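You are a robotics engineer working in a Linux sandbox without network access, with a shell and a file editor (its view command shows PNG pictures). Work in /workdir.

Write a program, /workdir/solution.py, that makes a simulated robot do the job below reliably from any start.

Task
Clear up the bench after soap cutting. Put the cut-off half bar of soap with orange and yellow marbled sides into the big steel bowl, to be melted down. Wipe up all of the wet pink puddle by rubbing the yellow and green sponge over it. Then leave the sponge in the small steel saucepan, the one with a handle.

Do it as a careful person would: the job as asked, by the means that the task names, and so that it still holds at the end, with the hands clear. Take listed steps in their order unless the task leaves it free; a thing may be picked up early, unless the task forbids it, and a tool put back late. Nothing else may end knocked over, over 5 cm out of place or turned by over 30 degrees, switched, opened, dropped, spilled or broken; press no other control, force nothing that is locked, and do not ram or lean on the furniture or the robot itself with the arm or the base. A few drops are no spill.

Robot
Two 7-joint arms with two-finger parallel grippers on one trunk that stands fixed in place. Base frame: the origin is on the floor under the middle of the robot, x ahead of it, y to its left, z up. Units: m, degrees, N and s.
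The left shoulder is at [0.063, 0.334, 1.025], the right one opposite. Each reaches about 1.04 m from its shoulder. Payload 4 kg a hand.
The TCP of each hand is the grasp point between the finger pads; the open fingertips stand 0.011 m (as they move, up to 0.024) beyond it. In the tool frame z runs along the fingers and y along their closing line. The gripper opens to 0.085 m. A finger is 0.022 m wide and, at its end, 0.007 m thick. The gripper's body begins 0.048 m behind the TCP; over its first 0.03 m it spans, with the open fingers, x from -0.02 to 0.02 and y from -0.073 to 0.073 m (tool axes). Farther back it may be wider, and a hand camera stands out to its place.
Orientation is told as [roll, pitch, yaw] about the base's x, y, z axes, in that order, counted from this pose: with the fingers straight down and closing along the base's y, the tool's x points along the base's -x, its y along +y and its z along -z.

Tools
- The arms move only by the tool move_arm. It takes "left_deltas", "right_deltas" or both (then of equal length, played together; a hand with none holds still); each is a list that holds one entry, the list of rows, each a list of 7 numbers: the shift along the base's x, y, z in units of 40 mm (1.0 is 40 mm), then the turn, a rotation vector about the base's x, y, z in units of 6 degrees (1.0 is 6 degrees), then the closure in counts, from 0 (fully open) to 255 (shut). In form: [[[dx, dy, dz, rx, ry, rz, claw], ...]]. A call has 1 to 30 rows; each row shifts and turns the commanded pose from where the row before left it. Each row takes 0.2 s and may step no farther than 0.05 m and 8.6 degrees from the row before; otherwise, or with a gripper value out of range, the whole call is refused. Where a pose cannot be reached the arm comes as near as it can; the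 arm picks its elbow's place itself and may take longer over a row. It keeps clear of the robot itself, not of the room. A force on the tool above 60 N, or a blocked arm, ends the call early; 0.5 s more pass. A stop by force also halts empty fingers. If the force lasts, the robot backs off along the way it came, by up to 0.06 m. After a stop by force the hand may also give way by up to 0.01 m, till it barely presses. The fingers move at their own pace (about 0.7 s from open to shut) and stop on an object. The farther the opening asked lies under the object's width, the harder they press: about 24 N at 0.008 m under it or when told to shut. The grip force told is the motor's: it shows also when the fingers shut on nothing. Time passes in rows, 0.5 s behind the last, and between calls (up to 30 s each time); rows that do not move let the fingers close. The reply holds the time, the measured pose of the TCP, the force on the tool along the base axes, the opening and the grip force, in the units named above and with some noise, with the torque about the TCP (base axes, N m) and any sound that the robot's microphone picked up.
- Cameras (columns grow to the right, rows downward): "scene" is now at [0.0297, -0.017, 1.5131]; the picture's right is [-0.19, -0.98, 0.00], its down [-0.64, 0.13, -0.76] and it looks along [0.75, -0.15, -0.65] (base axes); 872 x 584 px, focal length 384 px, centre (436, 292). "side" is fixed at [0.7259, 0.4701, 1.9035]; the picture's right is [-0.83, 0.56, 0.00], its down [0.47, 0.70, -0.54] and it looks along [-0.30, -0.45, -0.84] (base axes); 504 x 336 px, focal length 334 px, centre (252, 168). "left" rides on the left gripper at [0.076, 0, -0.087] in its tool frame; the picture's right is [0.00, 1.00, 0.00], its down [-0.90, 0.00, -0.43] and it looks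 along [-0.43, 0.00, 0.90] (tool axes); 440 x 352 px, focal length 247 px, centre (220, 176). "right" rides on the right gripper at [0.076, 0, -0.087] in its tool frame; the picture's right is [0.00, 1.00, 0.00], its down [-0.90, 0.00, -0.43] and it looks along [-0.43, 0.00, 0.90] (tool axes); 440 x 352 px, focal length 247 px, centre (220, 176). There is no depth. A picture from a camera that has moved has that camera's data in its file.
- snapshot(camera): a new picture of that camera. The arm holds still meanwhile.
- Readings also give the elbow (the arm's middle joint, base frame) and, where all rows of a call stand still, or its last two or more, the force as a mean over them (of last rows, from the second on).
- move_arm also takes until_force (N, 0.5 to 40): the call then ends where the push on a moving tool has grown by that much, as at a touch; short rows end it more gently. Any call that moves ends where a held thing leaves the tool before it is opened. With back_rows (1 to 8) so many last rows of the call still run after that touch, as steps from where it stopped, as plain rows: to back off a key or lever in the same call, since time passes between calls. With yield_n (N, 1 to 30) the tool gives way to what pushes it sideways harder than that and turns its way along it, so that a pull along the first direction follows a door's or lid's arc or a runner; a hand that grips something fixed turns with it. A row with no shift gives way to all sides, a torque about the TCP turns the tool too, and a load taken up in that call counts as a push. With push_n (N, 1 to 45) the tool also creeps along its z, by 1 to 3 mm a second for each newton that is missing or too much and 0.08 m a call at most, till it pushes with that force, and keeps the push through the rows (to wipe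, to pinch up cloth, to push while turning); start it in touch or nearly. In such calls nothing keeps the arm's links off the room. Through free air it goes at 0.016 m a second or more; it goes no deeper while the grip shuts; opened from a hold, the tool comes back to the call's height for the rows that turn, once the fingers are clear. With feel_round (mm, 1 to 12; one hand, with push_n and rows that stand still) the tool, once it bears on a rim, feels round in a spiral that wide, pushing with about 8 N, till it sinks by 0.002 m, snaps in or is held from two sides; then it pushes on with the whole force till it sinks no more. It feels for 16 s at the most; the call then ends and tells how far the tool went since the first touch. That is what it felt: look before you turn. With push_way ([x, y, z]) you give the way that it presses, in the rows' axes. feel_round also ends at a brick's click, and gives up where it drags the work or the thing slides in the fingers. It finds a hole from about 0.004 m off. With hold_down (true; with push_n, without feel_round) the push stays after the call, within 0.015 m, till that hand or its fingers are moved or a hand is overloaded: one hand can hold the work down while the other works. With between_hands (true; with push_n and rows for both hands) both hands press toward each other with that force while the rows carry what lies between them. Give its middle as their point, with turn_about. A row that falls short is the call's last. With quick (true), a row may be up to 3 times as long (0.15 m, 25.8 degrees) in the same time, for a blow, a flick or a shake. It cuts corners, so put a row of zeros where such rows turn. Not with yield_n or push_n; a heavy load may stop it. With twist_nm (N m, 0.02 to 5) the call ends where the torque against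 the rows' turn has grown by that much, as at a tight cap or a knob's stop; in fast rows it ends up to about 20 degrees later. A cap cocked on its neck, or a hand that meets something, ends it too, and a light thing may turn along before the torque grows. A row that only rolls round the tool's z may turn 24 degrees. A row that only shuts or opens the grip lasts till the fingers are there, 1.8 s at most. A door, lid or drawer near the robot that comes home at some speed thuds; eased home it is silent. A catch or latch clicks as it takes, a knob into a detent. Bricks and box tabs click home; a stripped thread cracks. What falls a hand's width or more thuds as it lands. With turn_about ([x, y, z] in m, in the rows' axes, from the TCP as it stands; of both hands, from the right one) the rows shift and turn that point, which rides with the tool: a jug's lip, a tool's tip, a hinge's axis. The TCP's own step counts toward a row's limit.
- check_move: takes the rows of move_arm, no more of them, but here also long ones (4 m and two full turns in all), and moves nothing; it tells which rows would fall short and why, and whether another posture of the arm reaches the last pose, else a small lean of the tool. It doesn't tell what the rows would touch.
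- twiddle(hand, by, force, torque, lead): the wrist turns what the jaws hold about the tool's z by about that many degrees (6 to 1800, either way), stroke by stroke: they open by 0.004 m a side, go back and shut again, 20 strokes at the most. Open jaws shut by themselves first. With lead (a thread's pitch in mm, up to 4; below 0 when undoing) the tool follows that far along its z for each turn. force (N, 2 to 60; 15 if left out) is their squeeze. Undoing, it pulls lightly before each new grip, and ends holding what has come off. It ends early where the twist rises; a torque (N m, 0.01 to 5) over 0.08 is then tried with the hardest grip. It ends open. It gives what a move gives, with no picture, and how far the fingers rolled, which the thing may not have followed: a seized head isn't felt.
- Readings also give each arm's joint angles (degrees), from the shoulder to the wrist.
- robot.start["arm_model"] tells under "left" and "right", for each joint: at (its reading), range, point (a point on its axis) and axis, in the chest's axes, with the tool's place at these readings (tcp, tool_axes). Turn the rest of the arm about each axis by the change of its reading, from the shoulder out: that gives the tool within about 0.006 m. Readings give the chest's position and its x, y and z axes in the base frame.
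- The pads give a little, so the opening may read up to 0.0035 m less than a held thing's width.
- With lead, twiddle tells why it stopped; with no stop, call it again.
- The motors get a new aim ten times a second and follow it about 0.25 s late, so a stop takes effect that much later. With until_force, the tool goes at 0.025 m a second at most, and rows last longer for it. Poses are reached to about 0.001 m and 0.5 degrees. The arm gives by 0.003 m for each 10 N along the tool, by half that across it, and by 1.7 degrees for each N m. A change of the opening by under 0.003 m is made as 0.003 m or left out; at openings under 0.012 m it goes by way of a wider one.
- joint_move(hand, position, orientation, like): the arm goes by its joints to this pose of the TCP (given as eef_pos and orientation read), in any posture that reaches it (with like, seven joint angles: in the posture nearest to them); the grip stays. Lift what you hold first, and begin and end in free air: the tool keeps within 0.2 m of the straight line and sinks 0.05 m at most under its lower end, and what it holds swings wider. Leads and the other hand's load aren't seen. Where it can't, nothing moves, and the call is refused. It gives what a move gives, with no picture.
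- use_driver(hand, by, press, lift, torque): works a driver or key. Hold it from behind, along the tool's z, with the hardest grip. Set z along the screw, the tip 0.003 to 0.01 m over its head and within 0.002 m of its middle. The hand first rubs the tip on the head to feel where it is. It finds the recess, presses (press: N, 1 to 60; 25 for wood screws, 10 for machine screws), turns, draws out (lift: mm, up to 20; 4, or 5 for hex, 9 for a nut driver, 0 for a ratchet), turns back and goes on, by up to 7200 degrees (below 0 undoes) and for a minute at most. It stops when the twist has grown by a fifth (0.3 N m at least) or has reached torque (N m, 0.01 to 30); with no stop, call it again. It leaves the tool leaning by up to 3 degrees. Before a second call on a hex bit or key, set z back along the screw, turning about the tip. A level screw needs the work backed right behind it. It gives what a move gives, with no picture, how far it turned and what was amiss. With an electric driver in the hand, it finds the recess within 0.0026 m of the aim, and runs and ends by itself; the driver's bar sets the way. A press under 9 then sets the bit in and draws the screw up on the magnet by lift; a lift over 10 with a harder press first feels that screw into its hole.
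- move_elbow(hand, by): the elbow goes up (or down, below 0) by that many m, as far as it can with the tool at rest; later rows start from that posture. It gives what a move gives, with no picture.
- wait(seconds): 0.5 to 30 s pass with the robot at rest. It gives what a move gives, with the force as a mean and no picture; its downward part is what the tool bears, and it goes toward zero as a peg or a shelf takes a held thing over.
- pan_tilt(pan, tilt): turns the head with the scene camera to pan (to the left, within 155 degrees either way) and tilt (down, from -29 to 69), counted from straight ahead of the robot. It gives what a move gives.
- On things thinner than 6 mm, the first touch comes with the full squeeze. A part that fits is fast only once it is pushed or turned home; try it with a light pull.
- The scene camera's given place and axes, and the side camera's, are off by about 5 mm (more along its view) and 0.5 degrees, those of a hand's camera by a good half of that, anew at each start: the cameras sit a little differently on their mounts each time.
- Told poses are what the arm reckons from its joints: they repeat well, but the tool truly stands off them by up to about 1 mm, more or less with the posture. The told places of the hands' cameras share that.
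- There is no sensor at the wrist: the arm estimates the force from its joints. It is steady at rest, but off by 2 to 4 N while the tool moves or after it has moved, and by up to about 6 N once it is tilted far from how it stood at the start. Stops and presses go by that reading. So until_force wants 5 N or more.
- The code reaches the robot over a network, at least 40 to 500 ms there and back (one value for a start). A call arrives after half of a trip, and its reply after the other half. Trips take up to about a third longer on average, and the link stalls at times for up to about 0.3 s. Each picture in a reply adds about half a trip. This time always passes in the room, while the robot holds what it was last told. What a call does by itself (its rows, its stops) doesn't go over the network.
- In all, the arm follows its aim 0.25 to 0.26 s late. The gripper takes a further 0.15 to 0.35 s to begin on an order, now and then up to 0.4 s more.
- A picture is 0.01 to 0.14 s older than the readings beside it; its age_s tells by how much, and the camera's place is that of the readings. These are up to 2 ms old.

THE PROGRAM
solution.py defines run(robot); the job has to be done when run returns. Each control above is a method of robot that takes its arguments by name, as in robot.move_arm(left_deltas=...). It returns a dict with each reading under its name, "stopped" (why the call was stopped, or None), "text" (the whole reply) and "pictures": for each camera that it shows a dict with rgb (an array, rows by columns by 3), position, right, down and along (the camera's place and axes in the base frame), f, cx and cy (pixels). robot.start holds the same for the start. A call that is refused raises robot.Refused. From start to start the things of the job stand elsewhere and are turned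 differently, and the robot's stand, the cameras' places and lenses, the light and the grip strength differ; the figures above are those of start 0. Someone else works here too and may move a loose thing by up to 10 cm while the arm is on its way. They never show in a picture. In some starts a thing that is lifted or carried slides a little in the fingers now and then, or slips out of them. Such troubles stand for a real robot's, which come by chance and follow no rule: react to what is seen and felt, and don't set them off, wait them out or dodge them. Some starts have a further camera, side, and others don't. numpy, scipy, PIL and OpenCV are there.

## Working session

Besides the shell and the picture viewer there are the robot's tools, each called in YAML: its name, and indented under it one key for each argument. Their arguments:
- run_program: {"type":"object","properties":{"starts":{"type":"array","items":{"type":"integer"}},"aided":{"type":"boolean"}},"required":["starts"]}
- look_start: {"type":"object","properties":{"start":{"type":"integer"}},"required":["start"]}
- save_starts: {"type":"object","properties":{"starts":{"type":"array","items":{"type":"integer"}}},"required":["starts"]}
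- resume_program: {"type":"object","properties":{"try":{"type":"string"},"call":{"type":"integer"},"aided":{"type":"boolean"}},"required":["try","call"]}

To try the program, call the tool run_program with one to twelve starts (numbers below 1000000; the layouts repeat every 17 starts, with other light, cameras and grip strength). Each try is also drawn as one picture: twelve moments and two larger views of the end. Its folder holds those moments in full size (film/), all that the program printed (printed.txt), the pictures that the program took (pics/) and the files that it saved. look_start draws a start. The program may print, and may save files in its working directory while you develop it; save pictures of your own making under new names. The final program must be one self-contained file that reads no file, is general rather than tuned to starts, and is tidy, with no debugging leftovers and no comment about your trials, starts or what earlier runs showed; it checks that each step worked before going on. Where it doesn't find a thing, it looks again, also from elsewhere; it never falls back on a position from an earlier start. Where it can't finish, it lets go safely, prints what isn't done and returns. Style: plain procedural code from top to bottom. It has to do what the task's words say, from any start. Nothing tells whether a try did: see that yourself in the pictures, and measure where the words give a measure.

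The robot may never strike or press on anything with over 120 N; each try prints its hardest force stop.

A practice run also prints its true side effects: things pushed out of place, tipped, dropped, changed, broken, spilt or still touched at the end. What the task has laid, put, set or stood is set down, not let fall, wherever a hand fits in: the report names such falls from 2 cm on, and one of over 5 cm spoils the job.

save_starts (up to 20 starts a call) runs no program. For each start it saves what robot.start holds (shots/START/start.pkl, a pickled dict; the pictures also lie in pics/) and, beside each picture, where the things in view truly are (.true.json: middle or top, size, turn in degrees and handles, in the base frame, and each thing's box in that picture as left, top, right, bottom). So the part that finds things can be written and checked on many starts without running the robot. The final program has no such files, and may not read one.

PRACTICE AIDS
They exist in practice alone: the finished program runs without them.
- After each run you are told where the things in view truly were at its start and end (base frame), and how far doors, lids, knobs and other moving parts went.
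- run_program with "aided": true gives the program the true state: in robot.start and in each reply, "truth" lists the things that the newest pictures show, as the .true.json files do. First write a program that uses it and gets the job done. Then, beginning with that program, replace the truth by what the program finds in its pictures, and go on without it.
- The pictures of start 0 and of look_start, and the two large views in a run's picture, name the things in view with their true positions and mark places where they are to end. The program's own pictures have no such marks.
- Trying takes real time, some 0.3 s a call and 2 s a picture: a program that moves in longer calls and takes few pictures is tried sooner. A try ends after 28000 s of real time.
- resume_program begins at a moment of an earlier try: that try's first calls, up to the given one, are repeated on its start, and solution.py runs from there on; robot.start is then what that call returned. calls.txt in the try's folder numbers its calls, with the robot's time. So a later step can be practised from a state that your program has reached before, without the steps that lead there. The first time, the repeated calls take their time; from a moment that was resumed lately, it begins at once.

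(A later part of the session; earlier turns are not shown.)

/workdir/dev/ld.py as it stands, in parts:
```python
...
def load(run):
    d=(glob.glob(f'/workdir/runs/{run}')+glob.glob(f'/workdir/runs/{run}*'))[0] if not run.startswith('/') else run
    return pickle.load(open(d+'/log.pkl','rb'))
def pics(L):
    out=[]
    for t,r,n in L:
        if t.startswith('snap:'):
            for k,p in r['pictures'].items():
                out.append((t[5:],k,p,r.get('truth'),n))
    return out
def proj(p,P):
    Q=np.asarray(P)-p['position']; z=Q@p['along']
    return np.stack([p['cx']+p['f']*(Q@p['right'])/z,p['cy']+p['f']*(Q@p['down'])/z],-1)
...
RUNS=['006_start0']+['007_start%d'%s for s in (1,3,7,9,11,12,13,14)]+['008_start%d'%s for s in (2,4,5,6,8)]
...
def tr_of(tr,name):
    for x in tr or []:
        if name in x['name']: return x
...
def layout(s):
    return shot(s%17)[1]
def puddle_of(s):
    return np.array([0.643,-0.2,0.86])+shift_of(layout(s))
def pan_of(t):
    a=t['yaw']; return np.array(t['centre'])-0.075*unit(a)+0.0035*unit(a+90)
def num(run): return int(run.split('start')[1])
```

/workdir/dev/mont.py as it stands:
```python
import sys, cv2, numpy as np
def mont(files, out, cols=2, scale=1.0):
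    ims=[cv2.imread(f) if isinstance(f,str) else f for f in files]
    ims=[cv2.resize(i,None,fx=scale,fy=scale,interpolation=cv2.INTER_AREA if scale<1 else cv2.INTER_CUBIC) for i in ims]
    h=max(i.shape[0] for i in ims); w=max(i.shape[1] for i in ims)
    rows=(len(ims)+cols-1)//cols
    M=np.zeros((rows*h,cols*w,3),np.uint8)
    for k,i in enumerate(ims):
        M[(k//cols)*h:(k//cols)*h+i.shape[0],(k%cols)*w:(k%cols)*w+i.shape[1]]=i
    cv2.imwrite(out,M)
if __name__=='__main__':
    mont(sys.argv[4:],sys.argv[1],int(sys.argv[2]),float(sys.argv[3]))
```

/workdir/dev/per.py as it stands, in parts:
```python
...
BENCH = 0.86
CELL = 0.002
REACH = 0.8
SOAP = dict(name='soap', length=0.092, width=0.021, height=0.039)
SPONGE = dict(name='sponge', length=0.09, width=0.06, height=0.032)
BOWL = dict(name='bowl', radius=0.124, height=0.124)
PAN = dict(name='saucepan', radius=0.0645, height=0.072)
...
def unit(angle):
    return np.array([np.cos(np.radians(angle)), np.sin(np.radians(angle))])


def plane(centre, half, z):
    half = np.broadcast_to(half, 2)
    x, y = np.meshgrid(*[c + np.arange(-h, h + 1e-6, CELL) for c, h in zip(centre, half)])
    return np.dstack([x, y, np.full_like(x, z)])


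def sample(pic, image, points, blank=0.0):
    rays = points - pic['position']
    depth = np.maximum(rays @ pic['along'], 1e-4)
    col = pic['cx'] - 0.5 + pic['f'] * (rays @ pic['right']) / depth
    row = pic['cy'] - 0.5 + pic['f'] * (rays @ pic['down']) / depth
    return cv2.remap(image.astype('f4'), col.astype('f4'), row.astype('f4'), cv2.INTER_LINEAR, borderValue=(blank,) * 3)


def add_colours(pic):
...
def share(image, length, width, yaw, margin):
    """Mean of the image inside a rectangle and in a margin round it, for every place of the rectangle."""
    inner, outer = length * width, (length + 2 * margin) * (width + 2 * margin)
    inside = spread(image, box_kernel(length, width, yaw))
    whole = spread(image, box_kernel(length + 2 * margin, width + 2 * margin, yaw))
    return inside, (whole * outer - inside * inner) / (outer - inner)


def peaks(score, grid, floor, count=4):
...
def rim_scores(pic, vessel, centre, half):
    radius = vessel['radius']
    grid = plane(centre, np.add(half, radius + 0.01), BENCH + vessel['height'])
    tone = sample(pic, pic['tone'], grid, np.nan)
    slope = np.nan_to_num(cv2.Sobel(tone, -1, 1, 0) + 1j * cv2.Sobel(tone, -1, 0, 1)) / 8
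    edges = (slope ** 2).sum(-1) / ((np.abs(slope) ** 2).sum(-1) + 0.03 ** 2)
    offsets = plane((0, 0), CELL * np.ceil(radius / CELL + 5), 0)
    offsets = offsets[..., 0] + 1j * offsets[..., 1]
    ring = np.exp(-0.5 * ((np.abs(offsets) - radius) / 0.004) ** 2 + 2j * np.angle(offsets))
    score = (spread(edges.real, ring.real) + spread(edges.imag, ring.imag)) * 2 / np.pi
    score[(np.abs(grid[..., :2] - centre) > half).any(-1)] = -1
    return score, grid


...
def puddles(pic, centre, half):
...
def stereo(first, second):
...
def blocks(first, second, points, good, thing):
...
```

View /workdir/dev/m1.png

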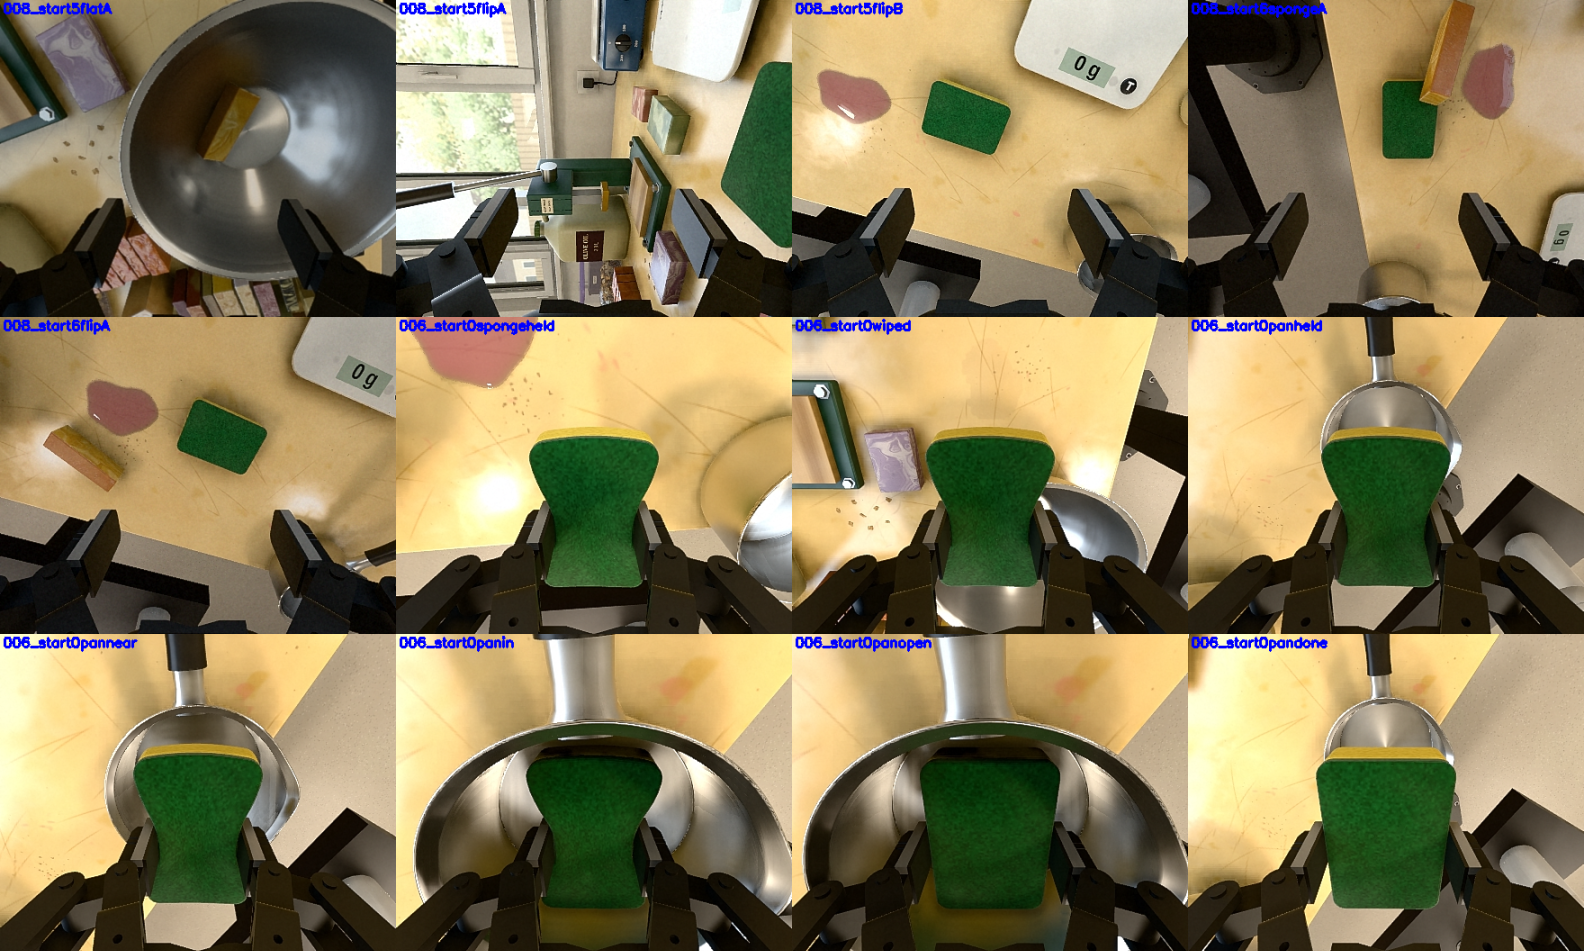

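```bash
cd /workdir/dev; cat >> per.py <<'E'


def match_block(pic, colour, block, half, turns):
    grid = plane(block['centre'], half + 0.07, block['top'])
    votes = sample(pic, 2.0 * pic[colour] - 1, grid)
    near = (np.abs(grid[..., :2] - block['centre']) <= half).all(-1)
    best = None
    for yaw in block['yaw'] + np.array(turns):
        score = np.where(near, np.subtract(*share(votes, block['length'], block['width'], yaw, 0.008)) / 2, -1)
        if best is None or score.max() > best[0]:
            at = np.unravel_index(score.argmax(), score.shape)
            best = (score.max(), grid[at][:2], yaw)
    return best
E
cat > t5.py <<'E'
from ld import *
from per import *
import per,time
for run in RUNS:
    s=num(run); Pz=pics(load(run)); o=[]; blk={}
    for i,(tag,cam,p,tr,n) in enumerate(Pz):
        if cam=='scene':
            if tag in('wiped','end'):
                add_colours(p); o.append(tag+str([(round(a*1e4),round(float(b),1)) for a,b,q in puddles(p,puddle_of(s)[:2],0.07)]))
            continue
        add_colours(p)
        if tag in('soapA','spongeA'):
            q=add_colours(Pz[i+1][2]); th=SOAP if tag=='soapA' else SPONGE
            blk[th['name']]=dict(max(blocks(p,q,*stereo(p,q),th),key=lambda b:b['n']),length=th['length'],width=th['width'])
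        if tag in('soapnear','soapin','spongenear','spongein'):
            nm='soap' if 'soap' in tag else 'sponge'; b=blk[nm]
            sc,c,y=match_block(p,'orange' if nm=='soap' else nm,b,0.04,range(-12,13,3))
            d=c-b['centre']; t=tr_of(tr,'marbled' if nm=='soap' else nm); e=c-t['centre'][:2]
            o.append('%s %.2f d(%.0f,%.0f,%d) e%.0f'%(tag[2:],sc,d@unit(y)*1e3,d@unit(y+90)*1e3,y-b['yaw'],np.linalg.norm(e)*1e3))
        if tag in('bowl','panheld','pannear','panin','pandone'):
            v=BOWL if tag=='bowl' else PAN
            t=tr_of(tr+layout(s),v['name'][-3:]); c=np.array(t['centre'])[:2] if v is BOWL else pan_of(t)[:2]
            pk=peaks(*rim_scores(p,v,c+[.005,.003],0.12),0,2)
            o.append('%s %.2f/%.2f e%.0f'%(tag[-4:],pk[0][0],pk[1][0],np.linalg.norm(pk[0][1]-c)*1e3))
    print(s,' | '.join(o))
E
python3 t5.py
```

```text
0 apnear 0.90 d(2,1,0) e1 | apin 0.68 d(-3,1,0) e6 | bowl 0.45/0.09 e3 | ongenear 0.86 d(-0,-0,0) e1 | ongein 0.89 d(-2,-0,0) e1 | held 0.43/0.27 e3 | near 0.28/0.16 e3 | anin 0.26/0.09 e4 | done 0.26/0.18 e1 | end[]
1 apnear 0.89 d(0,-0,0) e2 | apin 0.83 d(-3,1,0) e2 | bowl 0.40/0.08 e7 | ongenear 0.86 d(0,0,0) e1 | held 0.53/0.27 e3 | wiped[] | near 0.33/0.18 e3 | done 0.70/0.19 e3 | end[]
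3 apnear 0.91 d(-1,1,0) e1 | apin 0.42 d(-1,1,0) e1 | bowl 0.42/0.09 e3 | ongenear 0.87 d(-0,-0,0) e1 | held 0.50/0.29 e3 | wiped[] | near 0.34/0.22 e4 | done 0.74/0.21 e2 | end[]
7 apnear 0.89 d(0,-0,0) e2 | apin 0.62 d(0,-0,0) e2 | bowl 0.38/0.11 e6 | ongenear 0.84 d(-0,-0,0) e1 | held 0.40/0.31 e3 | wiped[] | near 0.37/0.29 e1 | done 0.71/0.24 e2 | end[]
9 apnear 0.89 d(0,-0,0) e3 | apin 0.73 d(2,1,0) e2 | bowl 0.32/0.08 e3 | ongenear 0.90 d(0,-0,0) e3 | held 0.53/0.27 e6 | wiped[] | near 0.33/0.22 e16 | done 0.72/0.21 e4 | end[]
11 apnear 0.91 d(0,0,0) e2 | apin 0.78 d(0,0,0) e2 | bowl 0.42/0.09 e3 | ongenear 0.88 d(1,-1,0) e1 | held 0.50/0.25 e1 | wiped[] | near 0.30/0.14 e3 | done 0.67/0.24 e1 | end[]
12 apnear 0.91 d(-3,1,0) e1 | apin 0.66 d(-1,2,0) e2 | bowl 0.35/0.07 e5 | ongenear 0.88 d(0,-0,0) e5 | held 0.45/0.24 e6 | wiped[] | near 0.27/0.19 e17 | done 0.65/0.26 e6 | end[]
13 apnear 0.90 d(2,1,0) e5 | apin 0.66 d(34,-3,0) e7 | bowl 0.37/0.10 e4 | ongenear 0.88 d(0,-0,3) e2 | held 0.51/0.28 e1 | wiped[] | near 0.31/0.17 e3 | done 0.72/0.23 e3 | end[]
14 apnear 0.90 d(-2,-1,0) e6 | apin 0.47 d(38,6,0) e29 | bowl 0.33/0.08 e8 | ongenear 0.85 d(0,-0,3) e3 | held 0.54/0.25 e8 | wiped[] | near 0.34/0.17 e6 | done 0.70/0.22 e6 | end[]
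2 apnear 0.90 d(-3,0,0) e1 | apin 0.63 d(-4,2,0) e1 | ongein 0.91 d(-2,0,0) e1
4 apnear 0.88 d(0,-0,0) e2 | apin 0.82 d(0,-0,3) e2 | ongein 0.91 d(-2,-0,0) e3
5 apnear 0.90 d(0,-0,0) e3 | apin 0.56 d(0,-0,0) e3 | ongein 0.76 d(-0,-0,-3) e4
6 apnear 0.90 d(-2,-1,0) e3 | apin 0.63 d(-4,1,0) e6 | ongein 0.77 d(-2,-0,-3) e2
8 apnear 0.90 d(2,1,0) e3 | apin 0.82 d(2,1,0) e3 | ongein 0.88 d(0,-0,0) e3
10 apin 0.37 d(37,10,0) e48 | apin 0.17 d(37,10,0) e48
15 apin 0.70 d(-3,1,0) e4
16 apin 0.67 d(-3,1,0) e2
20 apin 0.48 d(-2,4,0) e2
```

```bash
cd /workdir/dev; cat > t1.py <<'E'
from ld import *
from per import *
from mont import mont
ims=[]
for run in ('007_start9','007_start12','007_start7','007_start14'):
    for tag,cam,p,tr,n in pics(load(run)):
        if tag in ('panheld','pannear') and cam!='scene':
            add_colours(p); c=pan_of(tr_of(tr,'pan'))[:2]
            pk=peaks(*rim_scores(p,PAN,c,0.12),0,2)
            im=p['rgb'][...,::-1].copy()
            for cc,col in((c,(255,0,0)),(pk[0][1],(0,0,255))):
                for a in range(0,360,4):
                    u=proj(p,[*(cc+.0645*unit(a)),.932]); cv2.circle(im,(int(u[0]),int(u[1])),1,col,-1)
            ims.append(im)
mont(ims,'m1.png',4,1)
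E
python3 t1.py
```

```text
(no output)
```

View /workdir/dev/m1.png

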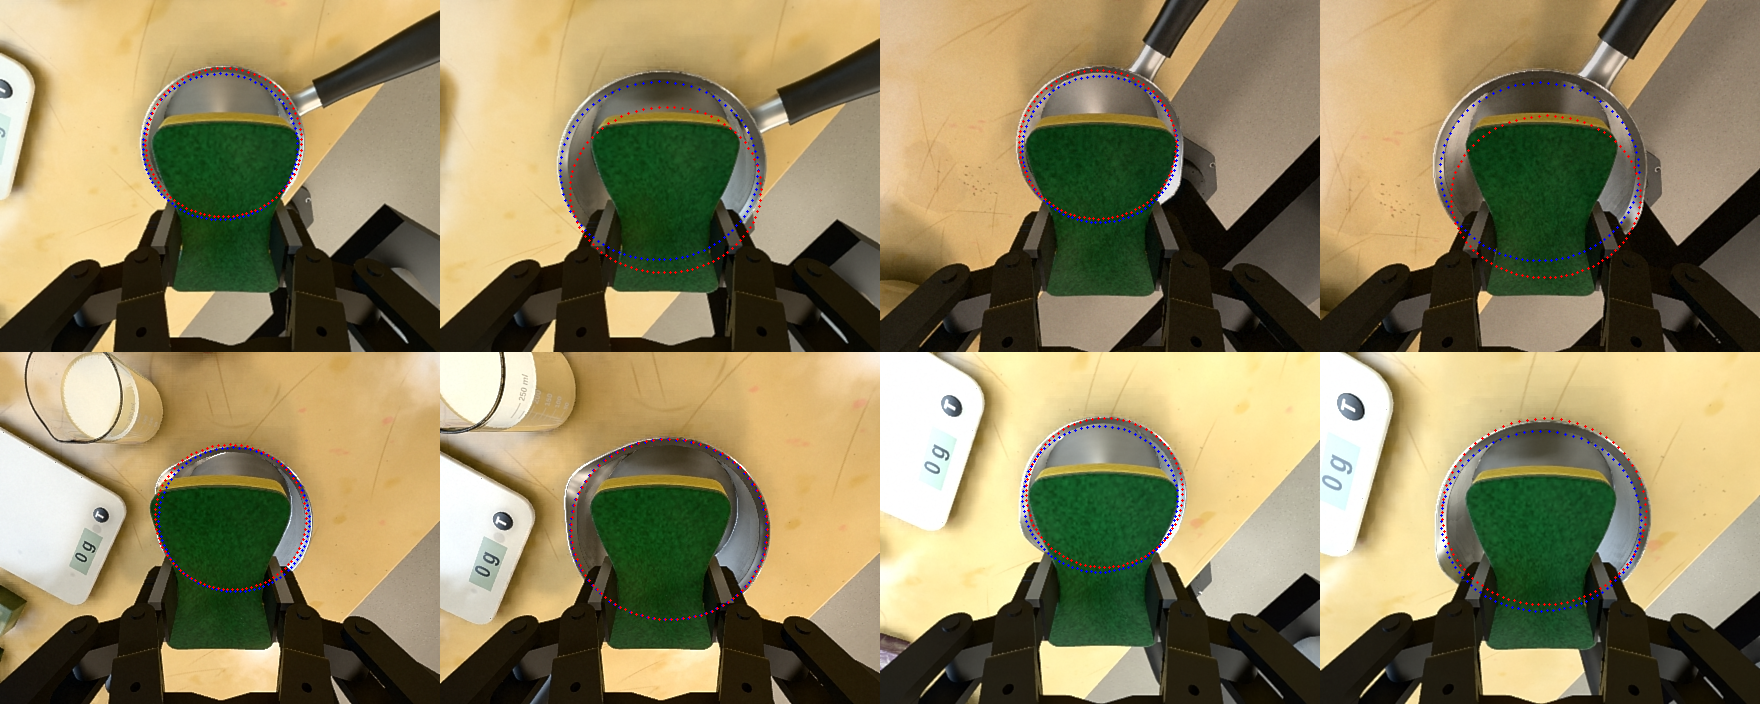

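```bash
cd /workdir/dev; python3 - <<'E'
s=open('per.py').read()
s=s.replace("    tone = sample(pic, pic['tone'], grid, np.nan)\n","""    hidden = ndimage.binary_dilation(ndimage.binary_opening(pic['sponge'], iterations=12), np.ones((3, 3)), iterations=16)
    tone = sample(pic, np.where(hidden[..., None], np.nan, pic['tone']), grid, np.nan)
""").replace("/ 0.004) ** 2","/ SIG) ** 2").replace("CELL = 0.002\n","CELL = 0.002\nSIG=0.004\n")
open('per.py','w').write(s)
E
cat > t6.py <<'E'
from ld import *
from per import *
import per
D=[]
for run in RUNS:
    for tag,cam,p,tr,n in pics(load(run)):
        if cam!='scene' and tag in('panheld','pannear','panin','pandone','panA'):
            add_colours(p); D.append((tag,p,pan_of(tr_of(tr,'pan'))[:2],num(run)))
for rad,h,sig in((.0645,.072,.004),(.066,.072,.003),(.067,.072,.002),(.066,.075,.003),(.0675,.072,.003)):
    per.SIG=sig; v=dict(radius=rad,height=h); o={}
    for tag,p,c,s in D:
        pk=peaks(*rim_scores(p,v,c+[.005,.003],0.1),0,2)
        o.setdefault(tag,[]).append((pk[0][0],pk[1][0],np.linalg.norm(pk[0][1]-c)*1e3))
    print(rad,h,sig,' | '.join('%s min%.2f oth%.2f e%.1f/%.0f'%(k,min(x[0] for x in v),max(x[1] for x in v),np.mean([x[2] for x in v]),max(x[2] for x in v)) for k,v in o.items()))
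E
python3 t6.py
```

```text
0.0645 0.072 0.004 panA min0.56 oth0.22 e3.4/5 | panheld min0.19 oth0.18 e4.3/8 | pannear min0.27 oth0.28 e5.0/8 | panin min0.22 oth0.09 e2.5/3 | pandone min0.25 oth0.26 e3.7/7
0.066 0.072 0.003 panA min0.60 oth0.24 e2.9/5 | panheld min0.21 oth0.19 e2.9/5 | pannear min0.33 oth0.31 e3.1/6 | panin min0.22 oth0.09 e1.4/1 | pandone min0.27 oth0.31 e4.9/8
0.067 0.072 0.002 panA min0.65 oth0.25 e3.1/6 | panheld min0.24 oth0.22 e2.5/6 | pannear min0.40 oth0.34 e2.1/4 | panin min0.27 oth0.12 e0.0/0 | pandone min0.29 oth0.33 e5.0/10
0.066 0.075 0.003 panA min0.60 oth0.23 e3.4/6 | panheld min0.20 oth0.21 e2.9/5 | pannear min0.32 oth0.31 e2.7/5 | panin min0.20 oth0.09 e1.4/1 | pandone min0.27 oth0.31 e5.2/9
0.0675 0.072 0.003 panA min0.59 oth0.23 e2.4/5 | panheld min0.21 oth0.22 e2.1/5 | pannear min0.34 oth0.31 e2.5/5 | panin min0.22 oth0.09 e1.6/2 | pandone min0.27 oth0.30 e3.6/7
```

```bash
cd /workdir/dev; cat > t7.py <<'E'
from ld import *
from per import *
from mont import mont
ims=[]
for run,tg in [('006_start0','soapA'),('007_start3','soapA'),('007_start9','soapA'),('007_start14','soapA'),('007_start12','soapA'),('009_start16','flatA'),('007_start9','spongeA'),('007_start14','spongeA'),('007_start7','puddleA'),('007_start11','puddleA'),('007_start13','spongeA'),('008_start8','flatA')]:
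    Pz=pics(load(run))
    for i,(tag,cam,p,tr,n) in enumerate(Pz):
        if tag!=tg: continue
        q=Pz[i+1][2]; P,good=stereo(p,q); c=np.array(n[cam+'_eef_pos'])
        g=plane(c[:2],.14,BENCH+.04); im=sample(p,p['rgb'],g).astype('u1')[...,::-1]
        Q=P[good]; ij=np.round((Q[:,:2]-g[0,0,:2])/CELL).astype(int); ok=(ij>=0).all(1)&(ij<g.shape[0]).all(1)
        Hm=np.full(g.shape[:2],-1.); np.maximum.at(Hm,(ij[ok,1],ij[ok,0]),Q[ok,2]-BENCH)
        col=cv2.applyColorMap(np.clip((Hm+.01)/.13*255,0,255).astype('u1'),cv2.COLORMAP_TURBO); col[Hm<-.5]=255
        ims+=[cv2.transpose(x)[::-1,::-1] for x in(im,col)]
mont(ims,'m1.png',6,1.8)
E
python3 t7.py
```

```text
(no output)
```

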